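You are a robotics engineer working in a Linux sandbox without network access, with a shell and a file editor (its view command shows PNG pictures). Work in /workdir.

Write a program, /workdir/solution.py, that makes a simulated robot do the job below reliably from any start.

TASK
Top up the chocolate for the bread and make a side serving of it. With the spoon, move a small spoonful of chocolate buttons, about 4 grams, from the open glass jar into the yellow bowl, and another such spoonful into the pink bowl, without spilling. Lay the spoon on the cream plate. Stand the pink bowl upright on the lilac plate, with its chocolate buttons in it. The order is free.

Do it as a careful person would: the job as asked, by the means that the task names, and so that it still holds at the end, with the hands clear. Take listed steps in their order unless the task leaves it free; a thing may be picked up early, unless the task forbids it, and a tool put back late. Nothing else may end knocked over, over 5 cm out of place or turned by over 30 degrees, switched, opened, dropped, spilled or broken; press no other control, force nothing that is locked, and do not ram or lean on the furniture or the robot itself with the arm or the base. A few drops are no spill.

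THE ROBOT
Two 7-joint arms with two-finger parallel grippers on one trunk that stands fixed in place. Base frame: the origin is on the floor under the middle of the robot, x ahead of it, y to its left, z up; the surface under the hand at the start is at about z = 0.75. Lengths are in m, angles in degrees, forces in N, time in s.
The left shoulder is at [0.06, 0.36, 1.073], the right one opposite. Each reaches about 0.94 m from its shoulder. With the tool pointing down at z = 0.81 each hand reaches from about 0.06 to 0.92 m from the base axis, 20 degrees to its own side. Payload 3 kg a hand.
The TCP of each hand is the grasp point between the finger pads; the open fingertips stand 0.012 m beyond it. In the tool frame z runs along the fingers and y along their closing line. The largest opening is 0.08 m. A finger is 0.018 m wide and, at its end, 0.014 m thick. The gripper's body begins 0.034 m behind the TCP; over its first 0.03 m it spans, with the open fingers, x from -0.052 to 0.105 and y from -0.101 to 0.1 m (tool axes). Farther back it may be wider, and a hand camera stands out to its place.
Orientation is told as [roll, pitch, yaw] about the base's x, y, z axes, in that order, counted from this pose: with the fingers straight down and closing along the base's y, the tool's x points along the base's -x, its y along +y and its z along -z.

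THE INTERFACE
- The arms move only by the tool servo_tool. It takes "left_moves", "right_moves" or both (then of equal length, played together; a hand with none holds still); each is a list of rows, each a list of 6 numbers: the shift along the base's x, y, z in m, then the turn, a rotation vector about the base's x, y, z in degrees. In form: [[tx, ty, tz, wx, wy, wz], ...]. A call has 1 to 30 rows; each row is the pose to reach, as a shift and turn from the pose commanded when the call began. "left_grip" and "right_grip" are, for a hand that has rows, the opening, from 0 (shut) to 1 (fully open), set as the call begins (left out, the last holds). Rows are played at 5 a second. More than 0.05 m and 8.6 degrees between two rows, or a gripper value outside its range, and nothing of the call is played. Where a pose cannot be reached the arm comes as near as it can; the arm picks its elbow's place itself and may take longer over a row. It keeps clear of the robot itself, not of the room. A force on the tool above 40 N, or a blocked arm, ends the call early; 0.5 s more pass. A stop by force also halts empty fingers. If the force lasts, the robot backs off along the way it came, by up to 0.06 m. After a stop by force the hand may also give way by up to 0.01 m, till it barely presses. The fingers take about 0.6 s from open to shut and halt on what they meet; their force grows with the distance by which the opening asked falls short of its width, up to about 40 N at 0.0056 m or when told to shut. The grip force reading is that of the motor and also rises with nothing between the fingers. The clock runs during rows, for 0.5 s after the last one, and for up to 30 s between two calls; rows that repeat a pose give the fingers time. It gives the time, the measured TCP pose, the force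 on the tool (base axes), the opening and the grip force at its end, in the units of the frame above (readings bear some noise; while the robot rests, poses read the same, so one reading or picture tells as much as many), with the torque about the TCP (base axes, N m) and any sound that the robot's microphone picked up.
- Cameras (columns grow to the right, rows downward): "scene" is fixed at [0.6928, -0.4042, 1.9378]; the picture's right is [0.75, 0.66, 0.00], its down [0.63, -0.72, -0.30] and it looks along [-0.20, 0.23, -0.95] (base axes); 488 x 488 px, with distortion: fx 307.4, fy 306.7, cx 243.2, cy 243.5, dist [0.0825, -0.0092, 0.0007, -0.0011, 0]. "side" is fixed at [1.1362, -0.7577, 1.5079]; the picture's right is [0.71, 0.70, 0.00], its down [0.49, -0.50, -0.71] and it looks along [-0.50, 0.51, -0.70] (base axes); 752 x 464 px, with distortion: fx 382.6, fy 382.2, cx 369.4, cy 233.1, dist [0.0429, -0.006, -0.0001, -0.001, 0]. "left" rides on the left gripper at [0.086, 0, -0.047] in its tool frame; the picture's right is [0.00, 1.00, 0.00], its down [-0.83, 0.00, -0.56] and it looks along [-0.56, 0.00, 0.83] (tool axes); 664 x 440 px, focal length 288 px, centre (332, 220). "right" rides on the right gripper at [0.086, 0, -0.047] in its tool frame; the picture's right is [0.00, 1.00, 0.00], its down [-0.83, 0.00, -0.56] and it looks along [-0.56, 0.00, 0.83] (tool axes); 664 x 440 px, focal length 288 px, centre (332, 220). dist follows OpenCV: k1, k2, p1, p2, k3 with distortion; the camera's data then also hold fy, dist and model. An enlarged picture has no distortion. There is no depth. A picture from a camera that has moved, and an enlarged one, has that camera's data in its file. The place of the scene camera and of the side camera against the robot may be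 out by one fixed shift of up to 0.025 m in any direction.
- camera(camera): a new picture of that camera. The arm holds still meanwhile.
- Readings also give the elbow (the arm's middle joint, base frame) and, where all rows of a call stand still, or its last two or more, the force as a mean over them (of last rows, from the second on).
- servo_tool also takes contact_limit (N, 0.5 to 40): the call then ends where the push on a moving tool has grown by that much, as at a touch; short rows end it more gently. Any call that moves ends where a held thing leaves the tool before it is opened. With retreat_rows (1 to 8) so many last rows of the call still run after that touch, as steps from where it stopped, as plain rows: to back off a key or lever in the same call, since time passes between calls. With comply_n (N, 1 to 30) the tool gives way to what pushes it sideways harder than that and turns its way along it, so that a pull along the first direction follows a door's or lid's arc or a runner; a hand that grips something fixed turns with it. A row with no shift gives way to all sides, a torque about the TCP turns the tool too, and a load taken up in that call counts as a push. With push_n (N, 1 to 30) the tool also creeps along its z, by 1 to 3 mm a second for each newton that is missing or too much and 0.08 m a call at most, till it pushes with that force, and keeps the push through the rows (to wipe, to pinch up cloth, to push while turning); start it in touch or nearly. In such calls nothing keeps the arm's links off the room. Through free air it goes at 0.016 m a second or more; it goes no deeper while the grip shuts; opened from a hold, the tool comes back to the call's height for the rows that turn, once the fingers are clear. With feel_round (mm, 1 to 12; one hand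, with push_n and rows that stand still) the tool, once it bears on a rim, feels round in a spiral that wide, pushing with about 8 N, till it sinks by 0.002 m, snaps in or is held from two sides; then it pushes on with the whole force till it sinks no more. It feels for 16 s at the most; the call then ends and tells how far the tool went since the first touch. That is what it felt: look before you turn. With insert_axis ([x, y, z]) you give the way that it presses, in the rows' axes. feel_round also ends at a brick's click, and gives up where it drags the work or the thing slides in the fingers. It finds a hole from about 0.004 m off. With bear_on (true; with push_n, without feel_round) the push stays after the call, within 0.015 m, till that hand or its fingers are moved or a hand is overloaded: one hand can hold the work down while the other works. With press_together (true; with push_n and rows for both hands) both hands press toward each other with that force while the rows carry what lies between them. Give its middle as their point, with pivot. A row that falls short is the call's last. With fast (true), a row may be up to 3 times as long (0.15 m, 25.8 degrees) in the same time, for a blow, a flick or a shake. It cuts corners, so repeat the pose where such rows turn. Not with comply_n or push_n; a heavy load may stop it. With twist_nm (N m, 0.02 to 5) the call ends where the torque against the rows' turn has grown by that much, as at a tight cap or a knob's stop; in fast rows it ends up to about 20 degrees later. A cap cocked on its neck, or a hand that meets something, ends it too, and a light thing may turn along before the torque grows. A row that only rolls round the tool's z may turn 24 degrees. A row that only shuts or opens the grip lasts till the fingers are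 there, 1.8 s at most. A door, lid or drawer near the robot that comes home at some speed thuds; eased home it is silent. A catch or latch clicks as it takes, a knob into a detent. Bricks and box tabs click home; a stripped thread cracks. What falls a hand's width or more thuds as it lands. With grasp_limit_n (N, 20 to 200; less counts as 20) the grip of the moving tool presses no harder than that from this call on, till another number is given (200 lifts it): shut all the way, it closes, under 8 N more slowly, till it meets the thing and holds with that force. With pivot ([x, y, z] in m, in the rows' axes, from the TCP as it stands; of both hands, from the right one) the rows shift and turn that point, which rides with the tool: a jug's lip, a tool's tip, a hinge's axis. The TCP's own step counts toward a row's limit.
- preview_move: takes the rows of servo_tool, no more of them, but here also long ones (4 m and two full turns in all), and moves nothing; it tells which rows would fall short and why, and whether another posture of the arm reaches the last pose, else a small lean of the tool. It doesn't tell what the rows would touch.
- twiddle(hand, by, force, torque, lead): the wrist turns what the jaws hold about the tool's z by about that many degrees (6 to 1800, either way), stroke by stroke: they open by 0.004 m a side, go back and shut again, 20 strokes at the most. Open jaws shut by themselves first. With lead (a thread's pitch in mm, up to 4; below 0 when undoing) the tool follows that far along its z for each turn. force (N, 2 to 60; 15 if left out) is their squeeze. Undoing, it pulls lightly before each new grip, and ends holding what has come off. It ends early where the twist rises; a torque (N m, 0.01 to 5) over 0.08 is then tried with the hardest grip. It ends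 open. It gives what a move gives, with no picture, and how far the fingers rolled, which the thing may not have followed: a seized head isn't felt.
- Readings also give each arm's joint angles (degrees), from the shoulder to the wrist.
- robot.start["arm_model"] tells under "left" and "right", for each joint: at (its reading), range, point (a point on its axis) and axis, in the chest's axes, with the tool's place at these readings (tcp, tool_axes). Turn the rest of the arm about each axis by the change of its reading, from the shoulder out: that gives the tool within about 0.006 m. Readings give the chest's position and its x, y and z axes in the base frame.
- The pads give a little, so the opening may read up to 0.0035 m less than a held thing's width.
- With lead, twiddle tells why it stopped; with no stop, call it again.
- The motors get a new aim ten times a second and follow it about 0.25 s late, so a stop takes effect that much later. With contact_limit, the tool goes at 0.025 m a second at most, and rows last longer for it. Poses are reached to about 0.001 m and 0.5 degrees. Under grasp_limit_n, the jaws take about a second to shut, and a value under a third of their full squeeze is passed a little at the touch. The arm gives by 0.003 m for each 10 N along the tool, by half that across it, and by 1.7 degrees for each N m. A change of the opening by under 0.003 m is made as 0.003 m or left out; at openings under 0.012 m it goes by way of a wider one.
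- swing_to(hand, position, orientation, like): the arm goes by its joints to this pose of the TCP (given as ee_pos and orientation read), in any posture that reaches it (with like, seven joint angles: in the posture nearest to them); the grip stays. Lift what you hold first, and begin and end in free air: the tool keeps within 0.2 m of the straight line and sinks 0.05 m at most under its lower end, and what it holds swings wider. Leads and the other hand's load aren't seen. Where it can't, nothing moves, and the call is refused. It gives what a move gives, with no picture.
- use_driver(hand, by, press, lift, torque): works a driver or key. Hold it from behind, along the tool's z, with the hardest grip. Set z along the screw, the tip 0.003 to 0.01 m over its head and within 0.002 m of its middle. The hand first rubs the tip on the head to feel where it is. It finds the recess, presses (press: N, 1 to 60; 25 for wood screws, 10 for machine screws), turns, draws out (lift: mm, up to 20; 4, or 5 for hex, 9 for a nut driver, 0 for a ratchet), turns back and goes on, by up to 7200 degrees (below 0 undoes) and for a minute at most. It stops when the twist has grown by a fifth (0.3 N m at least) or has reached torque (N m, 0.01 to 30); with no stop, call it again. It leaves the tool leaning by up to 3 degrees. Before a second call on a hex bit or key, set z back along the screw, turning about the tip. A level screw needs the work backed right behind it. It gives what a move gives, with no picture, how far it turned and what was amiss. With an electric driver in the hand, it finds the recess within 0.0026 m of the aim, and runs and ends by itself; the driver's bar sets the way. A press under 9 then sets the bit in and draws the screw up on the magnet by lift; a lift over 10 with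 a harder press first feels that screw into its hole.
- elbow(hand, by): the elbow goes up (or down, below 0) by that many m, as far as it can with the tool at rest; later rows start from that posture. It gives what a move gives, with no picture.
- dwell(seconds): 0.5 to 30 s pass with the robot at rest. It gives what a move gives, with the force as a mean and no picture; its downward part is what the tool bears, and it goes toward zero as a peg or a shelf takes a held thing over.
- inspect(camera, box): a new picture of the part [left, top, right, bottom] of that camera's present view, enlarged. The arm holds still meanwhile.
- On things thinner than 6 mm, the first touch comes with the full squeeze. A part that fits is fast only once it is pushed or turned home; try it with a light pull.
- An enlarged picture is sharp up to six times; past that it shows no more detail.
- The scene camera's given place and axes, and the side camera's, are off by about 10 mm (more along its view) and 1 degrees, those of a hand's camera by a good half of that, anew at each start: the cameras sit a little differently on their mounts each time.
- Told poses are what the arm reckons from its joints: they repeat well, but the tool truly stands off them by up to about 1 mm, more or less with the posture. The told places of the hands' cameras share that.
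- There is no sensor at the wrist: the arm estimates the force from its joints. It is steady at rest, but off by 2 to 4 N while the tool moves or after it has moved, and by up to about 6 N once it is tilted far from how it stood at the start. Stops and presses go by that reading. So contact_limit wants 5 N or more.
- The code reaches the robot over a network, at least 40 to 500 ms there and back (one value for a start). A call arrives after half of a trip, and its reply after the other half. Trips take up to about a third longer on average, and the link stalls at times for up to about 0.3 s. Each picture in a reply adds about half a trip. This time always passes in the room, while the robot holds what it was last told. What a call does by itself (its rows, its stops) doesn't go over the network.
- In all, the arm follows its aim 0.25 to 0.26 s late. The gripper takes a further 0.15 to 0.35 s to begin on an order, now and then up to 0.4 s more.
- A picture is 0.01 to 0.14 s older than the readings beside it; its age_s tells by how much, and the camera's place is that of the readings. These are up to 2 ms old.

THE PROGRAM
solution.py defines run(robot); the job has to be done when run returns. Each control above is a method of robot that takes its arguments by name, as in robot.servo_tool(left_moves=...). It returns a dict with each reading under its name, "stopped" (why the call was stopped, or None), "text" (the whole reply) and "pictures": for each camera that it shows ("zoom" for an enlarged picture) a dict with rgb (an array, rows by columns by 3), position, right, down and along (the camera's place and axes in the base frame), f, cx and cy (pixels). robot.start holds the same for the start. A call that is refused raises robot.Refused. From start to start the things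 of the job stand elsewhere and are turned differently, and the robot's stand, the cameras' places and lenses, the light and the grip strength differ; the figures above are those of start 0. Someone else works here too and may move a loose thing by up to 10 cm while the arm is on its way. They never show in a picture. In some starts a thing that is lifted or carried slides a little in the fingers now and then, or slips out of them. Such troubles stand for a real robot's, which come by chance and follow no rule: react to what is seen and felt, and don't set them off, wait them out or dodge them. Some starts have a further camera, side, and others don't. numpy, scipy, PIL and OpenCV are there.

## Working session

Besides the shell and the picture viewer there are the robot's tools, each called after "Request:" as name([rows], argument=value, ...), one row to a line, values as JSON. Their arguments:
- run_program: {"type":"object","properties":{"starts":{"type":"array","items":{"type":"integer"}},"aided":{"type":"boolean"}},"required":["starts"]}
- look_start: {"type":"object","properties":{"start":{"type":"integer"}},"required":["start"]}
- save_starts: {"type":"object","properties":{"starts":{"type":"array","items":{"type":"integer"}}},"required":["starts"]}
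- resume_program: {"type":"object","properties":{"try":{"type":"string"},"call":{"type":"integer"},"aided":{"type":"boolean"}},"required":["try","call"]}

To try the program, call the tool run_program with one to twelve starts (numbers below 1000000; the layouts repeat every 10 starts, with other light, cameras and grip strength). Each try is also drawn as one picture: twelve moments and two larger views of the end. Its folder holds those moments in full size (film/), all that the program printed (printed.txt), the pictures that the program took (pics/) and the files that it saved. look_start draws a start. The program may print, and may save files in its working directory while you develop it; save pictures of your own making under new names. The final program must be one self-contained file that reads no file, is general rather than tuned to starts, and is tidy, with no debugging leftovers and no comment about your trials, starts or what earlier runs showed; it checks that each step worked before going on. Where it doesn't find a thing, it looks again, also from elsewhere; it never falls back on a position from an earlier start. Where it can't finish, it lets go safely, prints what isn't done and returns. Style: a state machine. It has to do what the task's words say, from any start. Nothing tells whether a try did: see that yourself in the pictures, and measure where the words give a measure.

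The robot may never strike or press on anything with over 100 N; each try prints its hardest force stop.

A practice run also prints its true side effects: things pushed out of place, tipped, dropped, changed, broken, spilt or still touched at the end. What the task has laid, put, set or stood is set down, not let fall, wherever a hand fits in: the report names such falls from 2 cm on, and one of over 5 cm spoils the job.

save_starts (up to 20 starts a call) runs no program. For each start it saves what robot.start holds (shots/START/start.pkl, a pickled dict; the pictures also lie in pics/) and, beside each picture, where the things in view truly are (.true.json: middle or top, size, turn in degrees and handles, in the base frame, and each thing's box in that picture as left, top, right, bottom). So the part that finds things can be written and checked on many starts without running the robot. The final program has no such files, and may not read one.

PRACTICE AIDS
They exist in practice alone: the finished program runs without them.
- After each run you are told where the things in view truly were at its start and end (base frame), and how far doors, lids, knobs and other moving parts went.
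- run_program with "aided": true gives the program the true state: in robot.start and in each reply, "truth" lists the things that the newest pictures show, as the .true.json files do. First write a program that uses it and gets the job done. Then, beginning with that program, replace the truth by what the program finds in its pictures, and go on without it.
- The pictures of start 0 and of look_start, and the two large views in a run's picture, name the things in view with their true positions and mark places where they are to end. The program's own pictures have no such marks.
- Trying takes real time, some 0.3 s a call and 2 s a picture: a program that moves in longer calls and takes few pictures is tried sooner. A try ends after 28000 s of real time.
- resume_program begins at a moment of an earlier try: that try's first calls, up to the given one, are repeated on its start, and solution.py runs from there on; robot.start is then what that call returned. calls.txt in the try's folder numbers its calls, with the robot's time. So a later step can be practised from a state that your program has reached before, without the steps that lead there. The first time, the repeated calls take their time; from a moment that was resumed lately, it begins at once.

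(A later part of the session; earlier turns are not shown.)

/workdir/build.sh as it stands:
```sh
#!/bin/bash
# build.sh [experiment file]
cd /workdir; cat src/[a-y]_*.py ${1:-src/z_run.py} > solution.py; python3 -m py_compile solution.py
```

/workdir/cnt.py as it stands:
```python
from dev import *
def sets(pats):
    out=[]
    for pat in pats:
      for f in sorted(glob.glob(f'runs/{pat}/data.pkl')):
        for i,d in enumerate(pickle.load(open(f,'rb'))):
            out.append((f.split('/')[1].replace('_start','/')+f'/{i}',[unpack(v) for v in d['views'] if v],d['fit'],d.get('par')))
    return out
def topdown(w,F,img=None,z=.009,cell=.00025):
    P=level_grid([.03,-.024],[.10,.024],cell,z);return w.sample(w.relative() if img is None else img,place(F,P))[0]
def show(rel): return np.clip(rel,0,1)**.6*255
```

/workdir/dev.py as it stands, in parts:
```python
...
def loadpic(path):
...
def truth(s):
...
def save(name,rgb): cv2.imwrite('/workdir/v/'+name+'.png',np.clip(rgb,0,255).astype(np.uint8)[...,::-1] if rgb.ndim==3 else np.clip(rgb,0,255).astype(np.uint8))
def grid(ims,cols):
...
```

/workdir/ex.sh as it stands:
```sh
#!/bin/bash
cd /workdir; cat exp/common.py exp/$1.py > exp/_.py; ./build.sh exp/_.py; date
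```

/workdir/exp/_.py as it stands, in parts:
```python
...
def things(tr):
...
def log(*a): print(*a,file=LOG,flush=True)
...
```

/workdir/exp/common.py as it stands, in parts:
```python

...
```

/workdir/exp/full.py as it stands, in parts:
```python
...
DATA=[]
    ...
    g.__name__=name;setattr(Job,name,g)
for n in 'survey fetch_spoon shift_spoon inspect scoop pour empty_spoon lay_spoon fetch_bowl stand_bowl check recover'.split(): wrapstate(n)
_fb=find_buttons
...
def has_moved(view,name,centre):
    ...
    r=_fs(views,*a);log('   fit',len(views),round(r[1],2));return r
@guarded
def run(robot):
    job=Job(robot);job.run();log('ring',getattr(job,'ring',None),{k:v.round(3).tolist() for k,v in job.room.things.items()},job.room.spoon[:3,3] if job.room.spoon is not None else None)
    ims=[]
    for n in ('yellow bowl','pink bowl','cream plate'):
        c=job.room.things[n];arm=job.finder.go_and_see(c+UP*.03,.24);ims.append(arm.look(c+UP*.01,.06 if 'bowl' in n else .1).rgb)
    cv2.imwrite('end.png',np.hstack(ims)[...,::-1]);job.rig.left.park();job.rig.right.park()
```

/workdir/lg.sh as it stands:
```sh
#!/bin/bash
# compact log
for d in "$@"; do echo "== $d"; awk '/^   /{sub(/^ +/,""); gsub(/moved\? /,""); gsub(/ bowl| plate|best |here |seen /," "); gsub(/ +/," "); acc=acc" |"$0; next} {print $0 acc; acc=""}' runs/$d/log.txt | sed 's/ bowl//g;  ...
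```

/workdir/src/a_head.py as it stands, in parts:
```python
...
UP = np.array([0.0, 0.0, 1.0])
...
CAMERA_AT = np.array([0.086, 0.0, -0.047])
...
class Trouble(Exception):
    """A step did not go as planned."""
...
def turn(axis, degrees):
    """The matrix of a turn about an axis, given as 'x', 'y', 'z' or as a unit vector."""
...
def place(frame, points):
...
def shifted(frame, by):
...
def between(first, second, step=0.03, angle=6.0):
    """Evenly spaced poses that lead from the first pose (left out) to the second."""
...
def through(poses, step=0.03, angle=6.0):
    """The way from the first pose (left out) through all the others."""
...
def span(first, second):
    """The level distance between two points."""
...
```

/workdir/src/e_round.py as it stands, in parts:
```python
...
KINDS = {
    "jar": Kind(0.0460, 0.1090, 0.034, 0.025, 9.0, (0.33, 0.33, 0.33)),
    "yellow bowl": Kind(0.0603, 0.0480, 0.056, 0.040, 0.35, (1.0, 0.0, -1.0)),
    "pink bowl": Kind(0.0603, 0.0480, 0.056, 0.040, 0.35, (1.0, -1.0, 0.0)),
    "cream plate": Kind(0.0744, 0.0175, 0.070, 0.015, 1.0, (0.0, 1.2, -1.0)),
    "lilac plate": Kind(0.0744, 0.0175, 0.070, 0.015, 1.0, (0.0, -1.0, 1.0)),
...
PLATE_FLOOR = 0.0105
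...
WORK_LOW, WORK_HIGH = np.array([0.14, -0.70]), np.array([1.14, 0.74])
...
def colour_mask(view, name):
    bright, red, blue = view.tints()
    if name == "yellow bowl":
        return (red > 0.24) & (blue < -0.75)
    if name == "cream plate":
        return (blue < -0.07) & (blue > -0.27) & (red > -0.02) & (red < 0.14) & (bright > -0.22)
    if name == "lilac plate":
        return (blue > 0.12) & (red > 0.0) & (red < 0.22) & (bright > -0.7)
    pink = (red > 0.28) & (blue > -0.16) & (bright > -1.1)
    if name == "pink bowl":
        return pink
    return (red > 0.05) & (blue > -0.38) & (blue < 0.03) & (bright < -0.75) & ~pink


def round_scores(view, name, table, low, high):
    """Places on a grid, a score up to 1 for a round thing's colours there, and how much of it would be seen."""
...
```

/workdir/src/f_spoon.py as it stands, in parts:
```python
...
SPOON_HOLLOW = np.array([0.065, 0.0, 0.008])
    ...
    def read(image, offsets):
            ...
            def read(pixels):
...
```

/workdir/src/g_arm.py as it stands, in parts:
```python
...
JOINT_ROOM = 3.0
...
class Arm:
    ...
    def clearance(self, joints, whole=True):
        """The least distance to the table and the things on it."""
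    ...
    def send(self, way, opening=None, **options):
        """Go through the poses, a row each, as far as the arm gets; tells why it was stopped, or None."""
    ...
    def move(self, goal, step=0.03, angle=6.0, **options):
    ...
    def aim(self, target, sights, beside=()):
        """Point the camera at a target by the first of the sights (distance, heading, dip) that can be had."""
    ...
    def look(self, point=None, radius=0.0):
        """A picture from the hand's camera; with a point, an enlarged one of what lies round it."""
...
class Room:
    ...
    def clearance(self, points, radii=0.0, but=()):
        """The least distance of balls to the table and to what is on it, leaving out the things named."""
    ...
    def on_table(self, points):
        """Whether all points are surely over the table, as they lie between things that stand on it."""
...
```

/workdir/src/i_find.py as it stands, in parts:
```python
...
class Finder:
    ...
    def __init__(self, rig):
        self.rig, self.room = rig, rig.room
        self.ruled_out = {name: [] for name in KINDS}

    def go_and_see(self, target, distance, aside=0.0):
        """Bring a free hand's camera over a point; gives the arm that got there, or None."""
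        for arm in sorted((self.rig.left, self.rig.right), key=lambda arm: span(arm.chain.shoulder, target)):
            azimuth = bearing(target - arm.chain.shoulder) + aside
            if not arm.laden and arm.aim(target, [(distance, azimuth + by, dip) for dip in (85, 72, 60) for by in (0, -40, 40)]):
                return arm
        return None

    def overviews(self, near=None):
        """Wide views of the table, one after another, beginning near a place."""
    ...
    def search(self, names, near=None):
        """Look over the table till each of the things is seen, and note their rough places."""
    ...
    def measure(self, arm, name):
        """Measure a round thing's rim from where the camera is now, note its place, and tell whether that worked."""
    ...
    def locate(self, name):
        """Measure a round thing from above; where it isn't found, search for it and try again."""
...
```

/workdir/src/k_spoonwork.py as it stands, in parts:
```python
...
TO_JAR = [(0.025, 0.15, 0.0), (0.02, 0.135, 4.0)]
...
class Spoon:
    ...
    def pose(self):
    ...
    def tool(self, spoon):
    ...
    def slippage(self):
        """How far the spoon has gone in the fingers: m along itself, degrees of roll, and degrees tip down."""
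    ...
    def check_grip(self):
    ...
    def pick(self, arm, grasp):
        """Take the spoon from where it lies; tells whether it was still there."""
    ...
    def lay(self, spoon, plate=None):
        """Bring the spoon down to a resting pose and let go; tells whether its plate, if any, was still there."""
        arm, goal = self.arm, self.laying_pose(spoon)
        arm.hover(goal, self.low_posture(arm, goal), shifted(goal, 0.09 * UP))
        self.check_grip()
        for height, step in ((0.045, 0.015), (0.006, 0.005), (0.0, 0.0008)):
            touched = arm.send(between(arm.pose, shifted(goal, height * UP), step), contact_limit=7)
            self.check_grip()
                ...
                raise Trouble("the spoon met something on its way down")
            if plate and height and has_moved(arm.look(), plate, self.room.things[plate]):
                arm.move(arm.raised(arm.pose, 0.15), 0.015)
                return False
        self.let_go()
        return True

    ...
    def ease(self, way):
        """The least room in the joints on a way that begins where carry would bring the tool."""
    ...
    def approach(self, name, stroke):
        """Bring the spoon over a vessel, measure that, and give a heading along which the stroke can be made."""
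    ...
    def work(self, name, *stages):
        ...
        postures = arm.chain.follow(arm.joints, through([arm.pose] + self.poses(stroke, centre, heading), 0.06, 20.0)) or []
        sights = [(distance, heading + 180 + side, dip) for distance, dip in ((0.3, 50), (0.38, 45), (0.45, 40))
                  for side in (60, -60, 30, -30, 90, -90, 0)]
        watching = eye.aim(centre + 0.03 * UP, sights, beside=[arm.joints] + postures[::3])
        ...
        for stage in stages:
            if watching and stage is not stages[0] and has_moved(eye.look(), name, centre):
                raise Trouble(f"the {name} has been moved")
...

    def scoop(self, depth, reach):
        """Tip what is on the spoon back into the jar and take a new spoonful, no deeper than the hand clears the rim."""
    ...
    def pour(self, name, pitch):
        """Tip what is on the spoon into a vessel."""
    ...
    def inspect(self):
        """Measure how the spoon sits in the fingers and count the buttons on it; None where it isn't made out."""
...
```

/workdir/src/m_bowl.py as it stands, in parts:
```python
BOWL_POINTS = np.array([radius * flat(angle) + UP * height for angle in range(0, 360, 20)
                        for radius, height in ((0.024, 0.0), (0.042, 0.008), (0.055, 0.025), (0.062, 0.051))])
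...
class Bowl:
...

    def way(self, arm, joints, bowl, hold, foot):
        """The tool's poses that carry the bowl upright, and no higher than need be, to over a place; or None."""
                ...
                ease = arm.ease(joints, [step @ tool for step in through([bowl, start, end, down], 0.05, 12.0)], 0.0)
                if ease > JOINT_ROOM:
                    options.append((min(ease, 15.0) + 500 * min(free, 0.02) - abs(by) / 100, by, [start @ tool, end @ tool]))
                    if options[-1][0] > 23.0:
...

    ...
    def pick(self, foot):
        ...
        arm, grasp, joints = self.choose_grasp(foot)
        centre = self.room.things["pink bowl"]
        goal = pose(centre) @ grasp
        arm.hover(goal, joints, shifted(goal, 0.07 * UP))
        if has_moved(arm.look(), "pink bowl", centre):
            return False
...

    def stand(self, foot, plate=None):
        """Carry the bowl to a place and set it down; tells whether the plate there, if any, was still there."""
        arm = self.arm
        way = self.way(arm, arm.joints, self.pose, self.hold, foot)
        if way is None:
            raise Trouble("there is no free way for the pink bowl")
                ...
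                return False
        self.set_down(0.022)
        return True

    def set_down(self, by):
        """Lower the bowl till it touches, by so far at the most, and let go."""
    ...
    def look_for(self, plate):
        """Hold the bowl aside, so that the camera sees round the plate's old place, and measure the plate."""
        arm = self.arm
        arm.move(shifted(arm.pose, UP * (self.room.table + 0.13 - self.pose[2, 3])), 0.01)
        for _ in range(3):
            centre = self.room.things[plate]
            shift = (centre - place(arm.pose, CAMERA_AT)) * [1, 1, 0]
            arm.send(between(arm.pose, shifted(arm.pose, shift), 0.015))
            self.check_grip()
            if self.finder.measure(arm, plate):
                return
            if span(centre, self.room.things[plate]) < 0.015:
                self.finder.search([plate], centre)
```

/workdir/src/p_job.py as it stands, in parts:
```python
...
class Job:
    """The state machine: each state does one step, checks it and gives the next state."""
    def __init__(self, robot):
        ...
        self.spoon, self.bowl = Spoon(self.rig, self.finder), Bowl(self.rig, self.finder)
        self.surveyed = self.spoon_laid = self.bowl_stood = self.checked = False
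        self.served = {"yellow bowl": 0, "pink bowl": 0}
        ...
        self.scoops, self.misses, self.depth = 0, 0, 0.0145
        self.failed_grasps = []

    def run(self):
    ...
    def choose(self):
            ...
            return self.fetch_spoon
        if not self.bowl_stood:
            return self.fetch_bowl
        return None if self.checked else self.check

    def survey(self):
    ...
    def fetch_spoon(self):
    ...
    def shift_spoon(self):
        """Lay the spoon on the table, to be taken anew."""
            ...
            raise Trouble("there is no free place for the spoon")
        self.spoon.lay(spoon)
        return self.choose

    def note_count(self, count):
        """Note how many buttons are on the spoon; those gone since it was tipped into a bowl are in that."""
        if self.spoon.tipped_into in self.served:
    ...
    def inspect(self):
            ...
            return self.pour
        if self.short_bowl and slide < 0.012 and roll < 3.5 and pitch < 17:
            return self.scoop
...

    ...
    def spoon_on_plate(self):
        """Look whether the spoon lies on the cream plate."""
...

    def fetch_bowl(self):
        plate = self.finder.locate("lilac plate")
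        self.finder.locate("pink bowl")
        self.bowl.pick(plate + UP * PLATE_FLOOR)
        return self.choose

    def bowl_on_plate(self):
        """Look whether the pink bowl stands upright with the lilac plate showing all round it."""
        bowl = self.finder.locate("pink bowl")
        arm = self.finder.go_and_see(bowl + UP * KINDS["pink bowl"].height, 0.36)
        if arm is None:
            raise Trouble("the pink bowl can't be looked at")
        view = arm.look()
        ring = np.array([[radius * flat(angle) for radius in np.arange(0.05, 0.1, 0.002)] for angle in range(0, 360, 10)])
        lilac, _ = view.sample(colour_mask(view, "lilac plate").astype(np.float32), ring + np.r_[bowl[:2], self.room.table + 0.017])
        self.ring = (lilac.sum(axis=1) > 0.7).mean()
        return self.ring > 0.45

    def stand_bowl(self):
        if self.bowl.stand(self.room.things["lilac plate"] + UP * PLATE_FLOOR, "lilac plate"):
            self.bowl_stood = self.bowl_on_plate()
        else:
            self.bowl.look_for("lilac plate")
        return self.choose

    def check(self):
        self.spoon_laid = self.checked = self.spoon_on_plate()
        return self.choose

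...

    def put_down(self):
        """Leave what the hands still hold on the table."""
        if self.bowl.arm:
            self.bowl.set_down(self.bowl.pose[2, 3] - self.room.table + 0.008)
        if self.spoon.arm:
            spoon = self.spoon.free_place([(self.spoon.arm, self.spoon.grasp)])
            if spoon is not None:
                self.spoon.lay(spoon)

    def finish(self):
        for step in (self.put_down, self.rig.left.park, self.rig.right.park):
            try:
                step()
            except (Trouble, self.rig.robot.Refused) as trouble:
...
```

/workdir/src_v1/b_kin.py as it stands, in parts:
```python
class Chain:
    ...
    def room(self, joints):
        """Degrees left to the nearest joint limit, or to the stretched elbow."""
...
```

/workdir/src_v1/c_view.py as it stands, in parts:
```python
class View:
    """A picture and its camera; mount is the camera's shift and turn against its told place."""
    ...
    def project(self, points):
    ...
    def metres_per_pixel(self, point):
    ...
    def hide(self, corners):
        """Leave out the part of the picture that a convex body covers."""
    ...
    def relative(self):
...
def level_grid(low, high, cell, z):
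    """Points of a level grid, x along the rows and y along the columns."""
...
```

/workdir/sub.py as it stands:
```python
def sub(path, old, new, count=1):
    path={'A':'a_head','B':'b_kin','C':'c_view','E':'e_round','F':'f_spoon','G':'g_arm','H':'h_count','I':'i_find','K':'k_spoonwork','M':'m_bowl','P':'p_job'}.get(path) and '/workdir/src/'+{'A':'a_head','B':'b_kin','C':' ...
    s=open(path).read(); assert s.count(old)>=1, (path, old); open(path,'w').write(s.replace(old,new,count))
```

View /workdir/v/a.png

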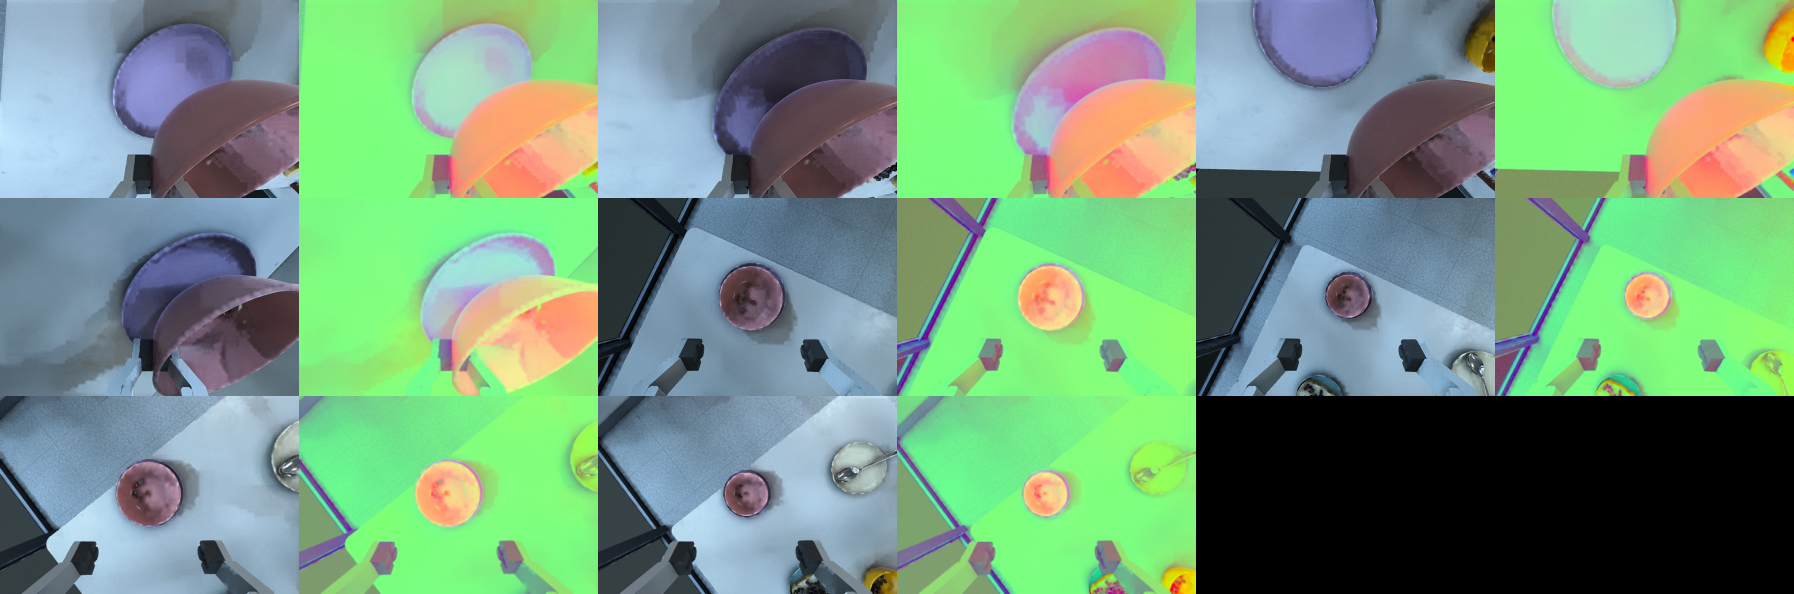

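```bash
cd /workdir && cp -r src src_v2 && cat > ed.py <<'E'
from sub import sub
sub('E',"return (blue > 0.12) & (red > 0.0) & (red < 0.22) & (bright > -0.7)","return (red + blue > 0.22) & (blue > 0.07) & (red > 0.0) & (red < 0.34) & (bright > -1.8)")
# doubts that were disproved
sub('I',"""        self.ruled_out = {name: [] for name in KINDS}
""","""        self.ruled_out = {name: [] for name in KINDS}
        self.doubted = {name: [] for name in KINDS}

    def doubts(self, view, name):
        \"\"\"Whether a view speaks against a thing's noted place; one that twice proved right all the same stands.\"\"\"
        centre = self.room.things[name]
        if sum(span(centre, old) < 0.008 for old in self.doubted[name]) >= 2 or not has_moved(view, name, centre):
            return False
        self.doubted[name].append(centre)
        return True
""")
sub('K',"has_moved(arm.look(), plate, self.room.things[plate])","self.finder.doubts(arm.look(), plate)")
sub('K',"has_moved(eye.look(), name, centre)","self.finder.doubts(eye.look(), name)")
sub('M','has_moved(arm.look(), "pink bowl", centre)','self.finder.doubts(arm.look(), "pink bowl")',2)
sub('M',"has_moved(arm.look(), plate, self.room.things[plate])","self.finder.doubts(arm.look(), plate)")
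sub('M',"""        centre = self.room.things["pink bowl"]
        goal = pose(centre) @ grasp
""","""        goal = pose(self.room.things["pink bowl"]) @ grasp
""")
sub('M',"def way(self, arm, joints, bowl, hold, foot):","def way(self, arm, joints, bowl, hold, foot, room=JOINT_ROOM):")
sub('M',"""                if ease > JOINT_ROOM:
                    options.append((min(ease, 15.0)""","""                if ease >= room:
                    options.append((min(ease, 15.0)""")
sub('M',"""    def stand(self, foot, plate=None):
        \"\"\"Carry the bowl to a place and set it down; tells whether the plate there, if any, was still there.\"\"\"
        arm = self.arm
        way = self.way(arm, arm.joints, self.pose, self.hold, foot)
""","""    def way_to(self, foot):
        return self.way(self.arm, self.arm.joints, self.pose, self.hold, foot, 0.0)

    def free_place(self):
        \"\"\"The nearest place on bare table to which the bowl can be brought, or None.\"\"\"
        spots = level_grid(WORK_LOW, WORK_HIGH, 0.02, self.room.table).reshape(-1, 3)
        spots = spots[self.room.on_table(spots[:, None] + BOWL_POINTS[::4])]
        outline = BOWL_POINTS * [1, 1, 0] + 0.016 * UP
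        free = [spot for spot in spots if self.room.clearance(spot + outline) > 0.015]
        free.sort(key=lambda spot: span(spot, self.pose[:3, 3]))
        return next((spot for spot in free[:40] if self.way_to(spot)), None)

    def stand(self, foot, plate=None):
        \"\"\"Carry the bowl to a place and set it down; tells whether the plate there, if any, was still there.\"\"\"
        arm, way = self.arm, self.way_to(foot)
""")
sub('M',"""        self.set_down(0.022)
        return True
""","""        self.set_down(0.028)
        return True
""")
sub('M',"""        arm.move(shifted(arm.pose, UP * (self.room.table + 0.13 - self.pose[2, 3])), 0.01)
        for _ in range(3):
            centre = self.room.things[plate]
            shift = (centre - place(arm.pose, CAMERA_AT)) * [1, 1, 0]
            arm.send(between(arm.pose, shifted(arm.pose, shift), 0.015))
            self.check_grip()
            if self.finder.measure(arm, plate):
                return
            if span(centre, self.room.things[plate]) < 0.015:
                self.finder.search([plate], centre)
""","""        arm.move(shifted(arm.pose, UP * (self.room.table + 0.13 - self.pose[2, 3])), 0.01)
        for _ in range(3):
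            centre = self.room.things[plate]
            way = between(arm.pose, shifted(arm.pose, (centre - place(arm.pose, CAMERA_AT)) * [1, 1, 0]), 0.015)
            while way and arm.ease(arm.joints, way) < JOINT_ROOM:
                way.pop()
            arm.send([arm.pose] + way)
            self.check_grip()
            if self.finder.measure(arm, plate):
                return
            if span(centre, self.room.things[plate]) < 0.015:
                self.finder.search([plate], centre)

    def on_plate(self):
        \"\"\"Look whether the bowl stands upright in the middle of the lilac plate.\"\"\"
        bowl, plate = self.finder.locate("pink bowl"), self.room.things["lilac plate"]
        if span(bowl, plate) > 0.022:
            return False
        arm = self.finder.go_and_see(plate, 0.3, dips=(48, 58))
        if arm is None:
            raise Trouble("the pink bowl can't be looked at")
        view = arm.look()
        view.hide(bowl + BOWL_POINTS)
        return not self.finder.doubts(view, "lilac plate")
""")
sub('I',"def go_and_see(self, target, distance, aside=0.0):","def go_and_see(self, target, distance, aside=0.0, dips=(85, 72, 60)):")
sub('I',"""            if not arm.laden and arm.aim(target, [(distance, azimuth + by, dip) for dip in (85, 72, 60) for by in (0, -40, 40)]):
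""","""            sights = [(distance, azimuth + by, dip) for dip in dips for by in (0, -40, 40)]
            if not arm.laden and arm.aim(target, sights):
""")
s=open('src/p_job.py').read()
a=s.index("    def fetch_bowl(self):");b=s.index("    def check(self):")
s=s[:a]+'''    def fetch_bowl(self):
        if span(self.room.things["pink bowl"], self.room.things["lilac plate"]) > 0.11:
            self.finder.locate("lilac plate")
        self.finder.locate("pink bowl")
        self.bowl.pick(self.room.things["lilac plate"] + UP * PLATE_FLOOR)
        return self.choose

    def stand_bowl(self):
        foot = self.room.things["lilac plate"] + UP * PLATE_FLOOR
        if self.bowl.way_to(foot) is None:
            return self.shift_bowl
        if self.bowl.stand(foot, "lilac plate"):
            return self.check
        self.bowl.look_for("lilac plate")
        return self.choose

    def shift_bowl(self):
        """Stand the bowl on the table, to be taken anew."""
        foot = self.bowl.free_place()
        if foot is None:
            raise Trouble("there is no free place for the pink bowl")
        self.bowl.stand(foot)
        return self.choose

'''+s[b:]
s=s.replace('''        self.spoon_laid = self.checked = self.spoon_on_plate()
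''','''        self.bowl_stood = self.bowl.on_plate()
        self.spoon_laid = self.spoon_on_plate()
''')
s=s.replace('''        if not self.bowl_stood:
            return self.fetch_bowl
        return None if self.checked else self.check
''','''        return None if self.bowl_stood else self.fetch_bowl
''').replace("self.bowl_stood = self.checked = False","self.bowl_stood = False")
s=s.replace('''    def put_down(self):
        """Leave what the hands still hold on the table."""
        if self.bowl.arm:
            self.bowl.set_down(self.bowl.pose[2, 3] - self.room.table + 0.008)
        if self.spoon.arm:
            spoon = self.spoon.free_place([(self.spoon.arm, self.spoon.grasp)])
            if spoon is not None:
                self.spoon.lay(spoon)
''','''    def put_down(self):
        """Leave what the hands still hold on the table."""
        if self.bowl.arm:
            foot = self.bowl.free_place()
            if foot is None:
                self.bowl.set_down(self.bowl.pose[2, 3] - self.room.table + 0.008)
            else:
                self.bowl.stand(foot)
        if self.spoon.arm:
            spoon = self.spoon.free_place([(self.spoon.arm, self.spoon.grasp)])
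            if spoon is not None:
                self.spoon.lay(spoon)
''')
s=s.replace("roll < 3.5 and pitch < 17","roll < (3.5 if self.reseats < 2 else 8.0) and pitch < 17")
s=s.replace("        self.failed_grasps = []\n","        self.failed_grasps, self.reseats = [], 0\n")
s=s.replace('''        self.spoon.lay(spoon)
        return self.choose

    def note_count''','''        self.spoon.lay(spoon)
        self.reseats += 1
        return self.choose

    def note_count''')
open('src/p_job.py','w').write(s)
sub('K',"for distance, dip in ((0.3, 50), (0.38, 45), (0.45, 40))\n","for distance, dip in ((0.3, 50), (0.38, 45), (0.45, 40), (0.5, 30))\n")
E
python3 ed.py && sed -i "s/ fetch_bowl stand_bowl check/ fetch_bowl stand_bowl shift_bowl check/; s/log('ring',getattr(job,'ring',None),/log(/" exp/full.py && cat t8.py && cat > t11.py <<'E'
from dev import *
import os
for s in sorted(int(d) for d in os.listdir('shots')):
    T=truth(s);o=[]
    for cam in('scene','left','right'):
        w=View(loadpic(f'shots/{s}/pics/000_{cam}'));c=np.array([*T['lilac']['centre'][:2],.75])
        P,S,seen=round_scores(w,'lilac plate',.75,WORK_LOW,WORK_HIGH);near=np.linalg.norm(P-c,axis=1)<.04;far=np.linalg.norm(P-c,axis=1)>.12
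        o.append('%s %.2f/%.2f'%(cam,S[near].max(),S[far].max()))
    print(s,*o)
E
OMP_NUM_THREADS=1 python3 t11.py
```

```text
from fake import *
import time
from multiprocessing import Pool
def job_for(n):
    job=Job(Fake(n));T=truth(n);room=job.room
    for k,N in NM.items(): room.things[N]=np.array([*T[k]['centre'][:2],.75])
    room.spoon=pose([*T['spoon']['centre'][:2],.75],turn('z',T['spoon']['yaw']))
    s=10+n
    wh={k:View(loadpic(f'runs/007_start{s}/pics/000_{k}')).white for k in('left','right')}
    for f in [f[:-4] for f in sorted(glob.glob(f'runs/007_start{s}/pics/*.png'))]:
        k=f.split('_')[-1]
        if k in wh and '/000_' not in f: room.note_ground(handview(loadpic(f),None,wh[k]))
    return job
def hold(job,arm,g):
    sp=job.spoon;sp.arm,sp.grasp=arm,g;sp.note_hold(np.linalg.inv(grasp_pose(g)));job.room.spoon=None
def one(n):
    job=job_for(n);sp=job.spoon;room=job.room;L,R=job.rig.left,job.rig.right;o=[n];t=time.process_time()
    def tick():
        nonlocal t;d=time.process_time()-t;t=time.process_time();return f'{d:.1f}s'
    S=room.spoon
    o+=['take',''.join(a.side[0] if sp.can_take(a,g,S) else '-' for g in ALL_GRASPS for a in(L,R)),tick()]
    arm,g=next((a,g) for g in ALL_GRASPS for a in(L,R) if sp.can_take(a,g,S));hold(job,arm,g)
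    f=sp.free_place(job.takers());o+=['free',None if f is None else (f[:2,3].round(2).tolist(),round(bearing(f[:3,0]))),tick()]
    sp.arm.load=np.zeros((0,3));hold(job,L,SCOOPING_GRASP);job.served={k:5 for k in job.served}
    p=sp.place_on('cream plate',L,SCOOPING_GRASP);o+=['plate',None if p is None else (round(bearing(p[:3,0])),round(p[2,3],4),round(float(np.degrees(-p[2,0])),1)),tick()]
    if p is None:
        tk=job.takers();f=sp.free_place(tk);o+=['relay',len(tk),None if f is None else (f[:2,3].round(2).tolist(),round(bearing(f[:3,0]))),tick()];p=sp.place_on('cream plate',R,SCOOPING_GRASP)
    room.spoon=p;L.load=np.zeros((0,3));foot=room.things['lilac plate']+UP*PLATE_FLOOR
    try:
        arm,g,j=job.bowl.choose_grasp(foot);w=job.bowl.way(arm,j,pose(room.things['pink bowl']),np.linalg.inv(g),foot)
        o+=['bowl',arm.side,round(bearing(g[:3,3])),'h',round(w[0][2,3]-.785,3),'turn',round(apart(*w)[1]),tick()]
    except Trouble as e: o+=[e,tick()]
    return ' '.join(map(str,o))
if __name__=='__main__':
    for l in Pool(2).map(one,range(10)): print(l)
0 scene 1.00/0.00 left 0.37/0.06 right 0.99/0.00
1 scene 0.98/0.00 left 0.97/0.00 right 0.96/0.00
2 scene 0.99/0.00 left 0.29/0.07 right 1.00/0.00
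3 scene 1.00/0.06 left 0.46/0.01 right 1.00/0.00
4 scene 1.00/0.00 left 0.85/0.00 right 1.00/0.00
5 scene 1.00/0.00 left 0.00/0.00 right 1.00/0.00
6 scene 1.00/0.00 left 0.00/0.00 right 1.00/0.00
7 scene 0.96/0.06 left 0.30/0.11 right 0.27/0.03
8 scene 0.62/0.00 left 0.75/0.05 right 1.00/0.00
9 scene 0.87/0.12 left 0.00/0.00 right 1.00/0.00
10 scene 1.00/0.00 left 0.37/0.05 right 0.82/0.00
11 scene 1.00/0.04 left 0.56/0.00 right 0.99/0.00
12 scene 0.69/0.00 left 0.96/0.00 right 1.00/0.00
13 scene 1.00/0.00 left 0.00/0.00 right 1.00/0.00
14 scene 1.00/0.02 left 0.00/0.00 right 0.99/0.00
15 scene 1.00/0.00 left 0.03/0.01 right 1.00/0.00
16 scene 0.97/0.00 left 0.00/0.00 right 1.00/0.00
17 scene 1.00/0.00 left 0.50/0.01 right 0.99/0.00
18 scene 1.00/0.00 left 0.59/0.00 right 1.00/0.00
19 scene 0.51/0.00 left 0.00/0.00 right 1.00/0.00
```

```bash
cd /workdir && cat > t12.py <<'E'
from cnt import *
import sys
S={s[0]:s for s in sets(['0*'])} if 0 else {s[0]:s for s in sets(sys.argv[1].split(','))}
ims=[]
for n in sys.argv[2:]:
    _,V,F,par=S[n]
    if len(V)==5: V=V[1:4]
    for w in V:
        u=w.project(place(F,[.066,0,.008])).astype(int);r=int(.03/w.metres_per_pixel(place(F,SPOON_HOLLOW)))
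        im=np.pad(w.relative(),((r,r),(r,r),(0,0)))[u[1]:u[1]+2*r,u[0]:u[0]+2*r]
        im=cv2.resize(show(im),(300,300),interpolation=cv2.INTER_CUBIC);cv2.putText(im,n+':'+str(par),(2,16),0,.55,(255,0,0),2);ims.append(im)
save('a',grid(ims,6))
E
OMP_NUM_THREADS=1 python3 t12.py '014*' 014/0/1 014/0/3 014/0/5 014/0/7 014/1/2 014/1/7 014/4/2 014/4/6
```

```text
(no output)
```

View /workdir/v/a.png

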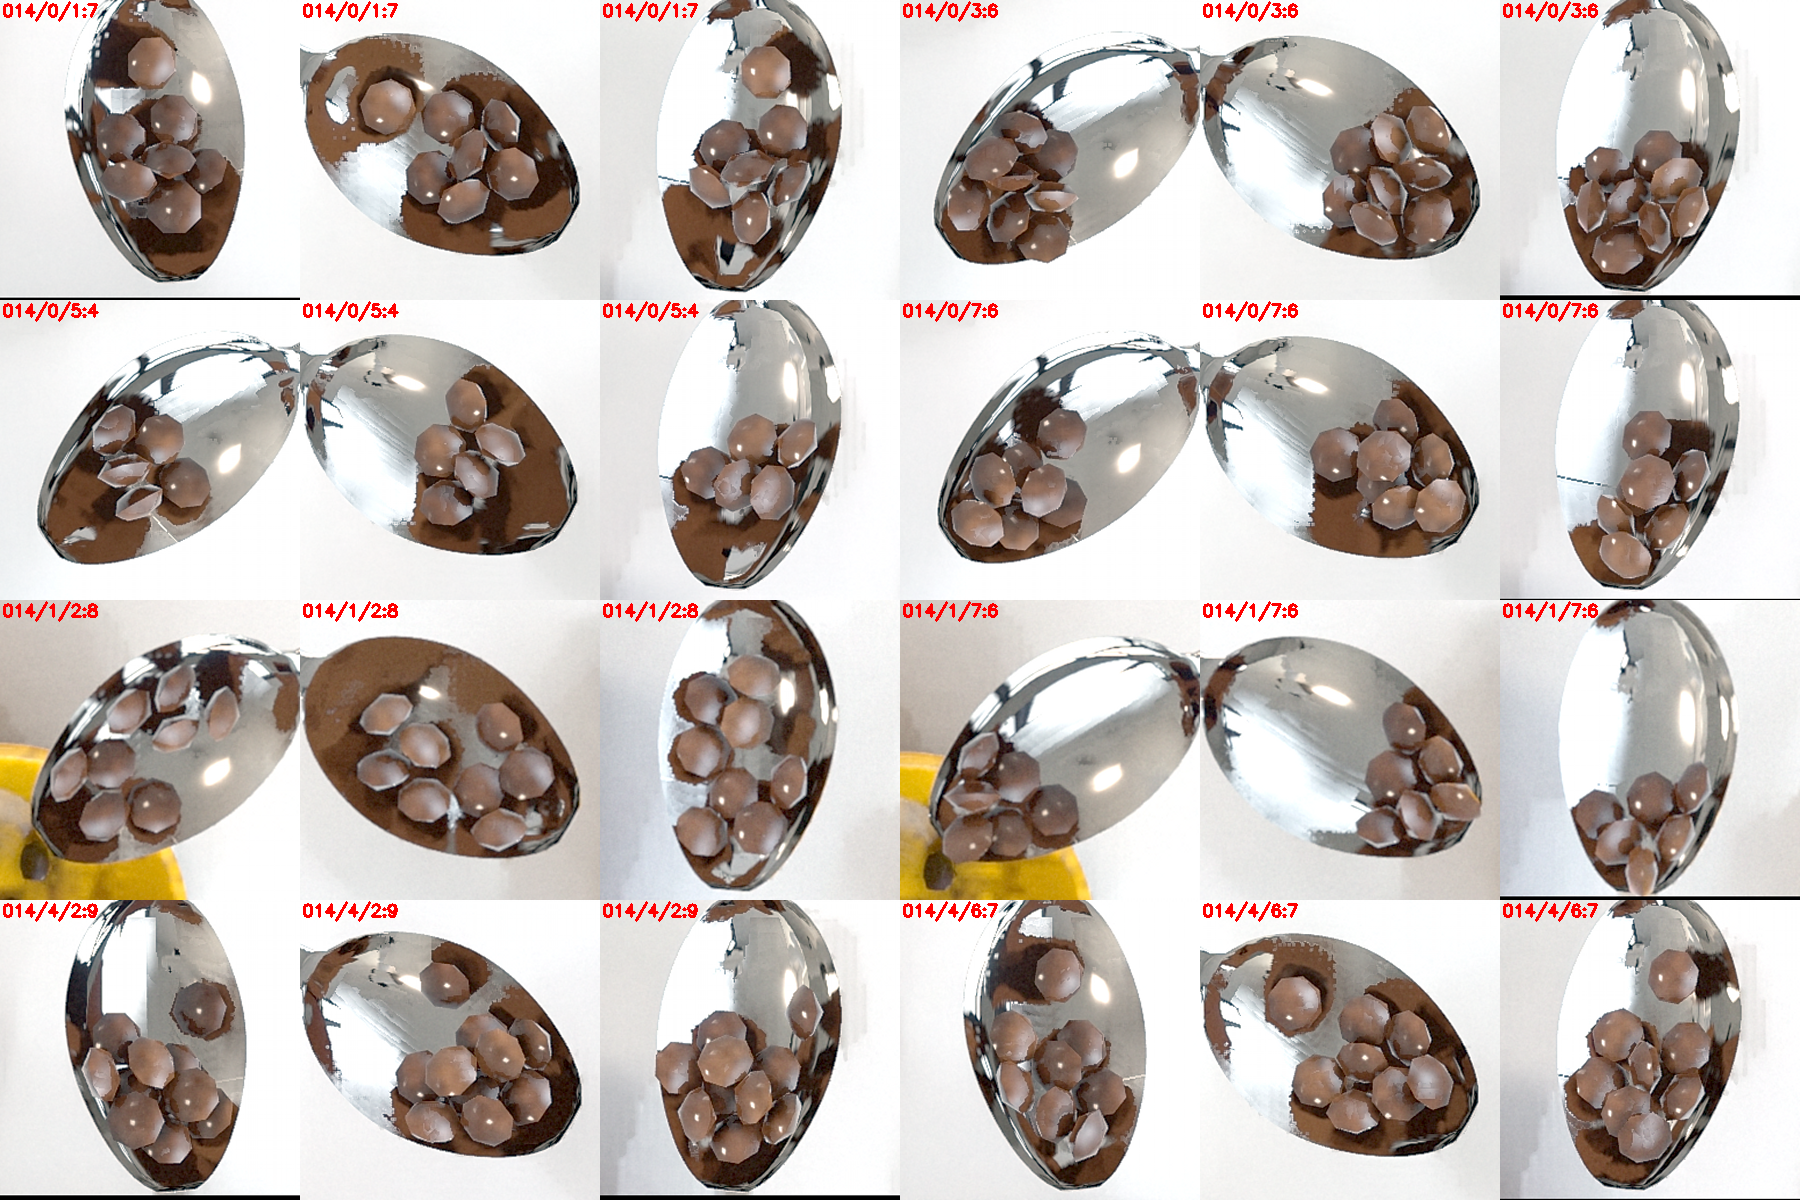

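```bash
cd /workdir && python3 - <<'E'
s=open('exp/full.py').read()
head=s[:s.index('@guarded')]
open('exp/e10.py','w').write(head+'''@guarded
def run(robot):
    job=Job(robot);state=job.choose
    while state!=job.scoop:
        try: state=state()
        except Trouble as e: state=job.recover
    sp=job.spoon;arm=sp.arm
    for k in range(8):
        sp.scoop(.0145 if k%2 else .016,.04);job.inspect()
        h=sp.approach('jar',TO_JAR);c=job.room.things['jar']
        def P(p,r,z=.165):
            ax=turn('z',h)@turn('y',p)@turn('x',r);return sp.tool(pose(c+UP*z-ax@SPOON_HOLLOW,ax))
        seq=[[(0,0),(-33,0),(-33,0),(0,0)],[(0,0),(-15,0),(-15,22),(-15,-22),(0,0)],[(0,0),(-27,0),(-27,0),(8,0),(8,0),(0,0)],[(0,0),(-24,0),(-24,15),(-24,-15),(-24,0),(0,0)]][k%4]
        arm.move(P(0,0),.02,5)
        r=arm.send(through([P(*q) for q in seq],.02,4.5));log('variant',k%4,r,arm.chain.room(arm.joints))
        job.inspect()
        if abs(sp.slippage()[2])>17:
            sp.pour('jar',85);arm.laden=False;job.shift_spoon();job.fetch_spoon();sp.inspect();DATA.pop()
''')
E
./ex.sh e10
```

```text
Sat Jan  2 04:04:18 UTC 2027
```

Request:
run_program(starts=[2,3], aided=true)

```text
start 2: the program ran to its end; ended at 1093 s after 484 calls; force stops 0; side effects: spoon is still touched; picture: runs/017_start2/film.png
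truly, at the start (base frame, m): spoon middle [0.381, 0.19, 0.759], turned -61.0 degrees; glass jar middle [0.535, 0.208, 0.804], turned 140.0 degrees; yellow bowl middle [0.556, -0.064, 0.775], turned -90.0 degrees; pink bowl middle [0.395, -0.054, 0.775], turned -11.0 degrees; plate middle [0.453, -0.443, 0.759], turned -93.0 degrees; plate middle [0.752, -0.362, 0.759], turned -119.0 degrees; chocolate chip middle [0.706, 0.028, 0.777], turned 117.0 degrees; chocolate chip middle [0.722, 0.036, 0.777], turned 97.0 degrees; chocolate chip middle [0.69, 0.023, 0.777], turned -166.0 degrees; chocolate chip middle [0.701, 0.021, 0.779], turned -147.0 degrees; chocolate chip middle [0.713, 0.018, 0.777], turned 141.0 degrees; chocolate chip middle [0.723, 0.017, 0.779], turned 137.0 degrees; chocolate chip middle [0.723, 0.061, 0.765], turned 127.0 degrees; chocolate chip middle [0.703, 0.006, 0.777], turned 18.0 degrees; chocolate chip middle [0.719, 0.009, 0.777], turned -77.0 degrees; chocolate chip middle [0.74, 0.061, 0.765], turned -63.0 degrees
truly, at the end (base frame, m): spoon middle [0.512, 0.133, 0.914], turned -75.0 degrees; glass jar middle [0.535, 0.208, 0.804], turned 140.0 degrees; yellow bowl middle [0.556, -0.064, 0.775], turned -90.0 degrees; pink bowl middle [0.395, -0.054, 0.775], turned -11.0 degrees; plate middle [0.453, -0.443, 0.759], turned -93.0 degrees; plate middle [0.752, -0.362, 0.759], turned -119.0 degrees; chocolate chip middle [0.552, -0.033, 0.76], turned -33.0 degrees; chocolate chip middle [0.539, -0.048, 0.76], turned -25.0 degrees; chocolate chip middle [0.528, -0.053, 0.76], turned -50.0 degrees; chocolate chip middle [0.565, -0.047, 0.759], turned -90.0 degrees; chocolate chip middle [0.527, -0.064, 0.76], turned 175.0 degrees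; chocolate chip middle [0.552, -0.062, 0.759], turned -179.0 degrees; chocolate chip middle [0.526, -0.072, 0.764], turned -18.0 degrees; chocolate chip middle [0.518, -0.075, 0.767], turned -122.0 degrees; chocolate chip middle [0.534, -0.077, 0.769], turned 67.0 degrees; chocolate chip middle [0.574, -0.063, 0.759], turned -149.0 degrees

start 3: the program ran to its end; ended at 167 s after 97 calls; force stops 0; side effects: spoon is still touched; picture: runs/017_start3/film.png
truly, at the start (base frame, m): spoon middle [0.465, 0.255, 0.759], turned -113.0 degrees; glass jar middle [0.59, 0.331, 0.804], turned 104.0 degrees; yellow bowl middle [0.467, 0.053, 0.775], turned -36.0 degrees; pink bowl middle [0.345, -0.225, 0.775], turned 123.0 degrees; plate middle [0.555, -0.167, 0.759], turned 16.0 degrees; plate middle [0.739, -0.453, 0.759], turned -98.0 degrees; chocolate chip middle [0.468, 0.018, 0.773], turned 29.0 degrees; chocolate chip middle [0.477, 0.068, 0.759], turned -95.0 degrees; chocolate chip middle [0.465, 0.027, 0.769], turned 120.0 degrees; chocolate chip middle [0.459, 0.07, 0.759], turned -36.0 degrees; chocolate chip middle [0.475, 0.054, 0.759], turned -39.0 degrees; chocolate chip middle [0.44, 0.068, 0.76], turned 21.0 degrees; chocolate chip middle [0.48, 0.031, 0.762], turned -150.0 degrees; chocolate chip middle [0.463, 0.05, 0.759], turned -124.0 degrees; chocolate chip middle [0.484, 0.04, 0.759], turned -74.0 degrees; chocolate chip middle [0.47, 0.038, 0.759], turned 22.0 degrees
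truly, at the end (base frame, m): spoon middle [0.573, 0.403, 0.883], turned -68.0 degrees; glass jar middle [0.59, 0.331, 0.804], turned 104.0 degrees; yellow bowl middle [0.467, 0.053, 0.775], turned -36.0 degrees; pink bowl middle [0.345, -0.225, 0.775], turned 123.0 degrees; plate middle [0.555, -0.167, 0.759], turned 16.0 degrees; plate middle [0.739, -0.453, 0.759], turned -98.0 degrees; chocolate chip middle [0.468, 0.018, 0.773], turned 29.0 degrees; chocolate chip middle [0.465, 0.027, 0.769], turned 120.0 degrees; chocolate chip middle [0.48, 0.031, 0.762], turned -150.0 degrees; chocolate chip middle [0.488, 0.028, 0.76], turned 33.0 degrees; chocolate chip middle [0.469, 0.016, 0.763], turned 145.0 degrees; chocolate chip middle [0.453, 0.016, 0.767], turned -73.0 degrees; chocolate chip middle [0.457, 0.024, 0.764], turned 36.0 degrees; chocolate chip middle [0.484, 0.04, 0.759], turned -74.0 degrees; chocolate chip middle [0.47, 0.038, 0.759], turned 22.0 degrees; chocolate chip middle [0.475, 0.054, 0.759], turned -39.0 degrees
EXC
```

```bash
cd /workdir && ./lg.sh 017_start2; cat runs/017_start3/log.txt; OMP_NUM_THREADS=1 python3 t12.py '017*' $(for i in $(seq 1 12); do echo 017/2/$i; done)
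```

```text
== 017_start2
58 survey -> choose 
79 fetch_spoon -> choose (left, (-0.035, 0)) |fit 1 0.27 |fit 1 0.27 |fit 1 0.26 |fit 1 0.24
98 inspect -> scoop 0 yellow: 0, pink: 0 slip [ 0.8 -1.7 -1.7] d 0.0145 0.0096 |fit 3 0.38
156 inspect -> scoop 7 yellow: 0, pink: 0 slip [-0.6 -0.4 9.7] d 0.0145 0.0096 |jar False 0.89 0.87 1.00 |fit 3 0.44 |fit 3 0.31
variant 0 None 26.0
181 inspect -> scoop 7 yellow: 0, pink: 0 slip [-0.7 -0.2 10.5] d 0.0145 0.0096 |fit 3 0.39
232 inspect -> empty_spoon 4 yellow: 0, pink: 0 slip [-3. 0.5 27.6] d 0.0145 0.0093 |jar False 0.99 0.98 1.00 |fit 3 0.39 |fit 3 0.44
variant 1 None 26.80000000000001
256 inspect -> pour 5 yellow: 0, pink: 0 slip [-3.6 0.2 26.7] d 0.0145 0.0093 |fit 3 0.36
299 shift_spoon -> choose |jar False 0.99 0.98 1.00
331 fetch_spoon -> choose (left, (-0.035, 0)) |fit 1 0.23 |fit 1 0.23 |fit 1 0.34 |fit 1 0.33
403 inspect -> scoop 3 yellow: 0, pink: 0 slip [-1.4 -2.2 7.5] d 0.0145 0.009 |fit 3 0.37 |jar False 0.86 0.85 1.00 |fit 3 0.37
variant 2 None 25.19999999999999
429 inspect -> scoop 3 yellow: 0, pink: 0 slip [-2.3 -1.6 7.8] d 0.0145 0.009 |fit 3 0.36
478 inspect -> pour 5 yellow: 0, pink: 0 slip [-3.3 -0.3 13.5] d 0.0145 0.009 |jar False 0.89 0.86 1.00 |fit 3 0.42
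variant 3 None 25.900000000000006
505 inspect -> scoop 4 yellow: 0, pink: 0 slip [-3.2 0.5 14.1] d 0.0145 0.009 |fit 3 0.4
547 inspect -> pour 5 yellow: 0, pink: 0 slip [-4.9 0.6 24.2] d 0.0145 0.009 |jar False 0.98 0.96 1.00 |fit 3 0.33
variant 0 None 26.5
572 inspect -> empty_spoon 4 yellow: 0, pink: 0 slip [-6.2 1.7 30.4] d 0.0145 0.009 |fit 3 0.38
615 shift_spoon -> choose |jar False 0.99 0.99 1.00
647 fetch_spoon -> choose (left, (-0.035, 0)) |fit 1 0.2 |fit 1 0.21 |fit 1 0.36 |fit 1 0.37
728 inspect -> empty_spoon 8 yellow: 0, pink: 0 slip [-1.9 -0.1 19. ] d 0.0145 0.009 |fit 3 0.41 |fit 3 0.4 |jar False 0.98 0.97 1.00 |fit 3 0.35
variant 1 None 25.80000000000001
755 inspect -> empty_spoon 8 yellow: 0, pink: 0 slip [-2.5 0.3 24.8] d 0.0145 0.0093 |fit 3 0.41
800 shift_spoon -> choose |jar False 1.00 0.98 1.00
832 fetch_spoon -> choose (left, (-0.035, 0)) |fit 1 0.23 |fit 1 0.23 |fit 1 0.34 |fit 1 0.35
894 inspect -> scoop 3 yellow: 0, pink: 0 slip [-5.1 1. 8.9] d 0.0145 0.0086 |fit 3 0.35 |jar False 0.93 0.92 1.00 |fit 3 0.37
variant 2 None 27.30000000000001
920 inspect -> scoop 3 yellow: 0, pink: 0 slip [-5.4 0.2 8.4] d 0.0145 0.0086 |fit 3 0.39
969 inspect -> empty_spoon 2 yellow: 0, pink: 0 slip [-6.2 0.2 18.6] d 0.0145 0.009 |jar False 0.97 0.96 1.00 |fit 3 0.36
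variant 3 None 26.19999999999999
996 inspect -> empty_spoon 2 yellow: 0, pink: 0 slip [-6.8 0.5 20.9] d 0.0145 0.009 |fit 3 0.37
1039 shift_spoon -> choose |jar False 0.96 0.95 1.00
1071 fetch_spoon -> choose (left, (-0.035, 0)) |fit 1 0.21 |fit 1 0.21 |fit 1 0.35 |fit 1 0.35
68 survey -> choose cpu 5.0
   fit 1 0.36
   fit 1 0.36
   fit 1 0.28
   fit 1 0.28
92 fetch_spoon !! Trouble('the left arm was stopped: stopped in row 6 (left hand): the held thing left the tool; the commanded pose is now the measured one')
106 recover -> choose cpu 0.0
   fit 1 0.25
   fit 1 0.25
   fit 1 0.15
   fit 1 0.15
136 fetch_spoon -> choose cpu 1.5 ('left', (-0.035, 0))
   fit 3 0.3
157 inspect -> scoop cpu 0.9 0 {'yellow bowl': 0, 'pink bowl': 0} slip [-1.7  3.2  1.5] d 0.0145 0.009
Traceback (most recent call last):
  File "solution.py", line 1758, in run
    try: f(robot)
         ~^^^^^^^
  File "solution.py", line 1794, in run
    sp.scoop(.0145 if k%2 else .016,.04);job.inspect()
    ~~~~~~~~^^^^^^^^^^^^^^^^^^^^^^^^^^^^
  File "solution.py", line 1312, in scoop
    self.work("jar", TO_JAR, INTO_JAR + digging_stroke(depth, reach) + OUT_OF_JAR)
    ~~~~~~~~~^^^^^^^^^^^^^^^^^^^^^^^^^^^^^^^^^^^^^^^^^^^^^^^^^^^^^^^^^^^^^^^^^^^^^
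  File "solution.py", line 1304, in work
    self.check_grip()
    ~~~~~~~~~~~~~~~^^
  File "solution.py", line 1137, in check_grip
    raise Trouble("the spoon is not in the fingers")
<run_path>.Trouble: the spoon is not in the fingers
```

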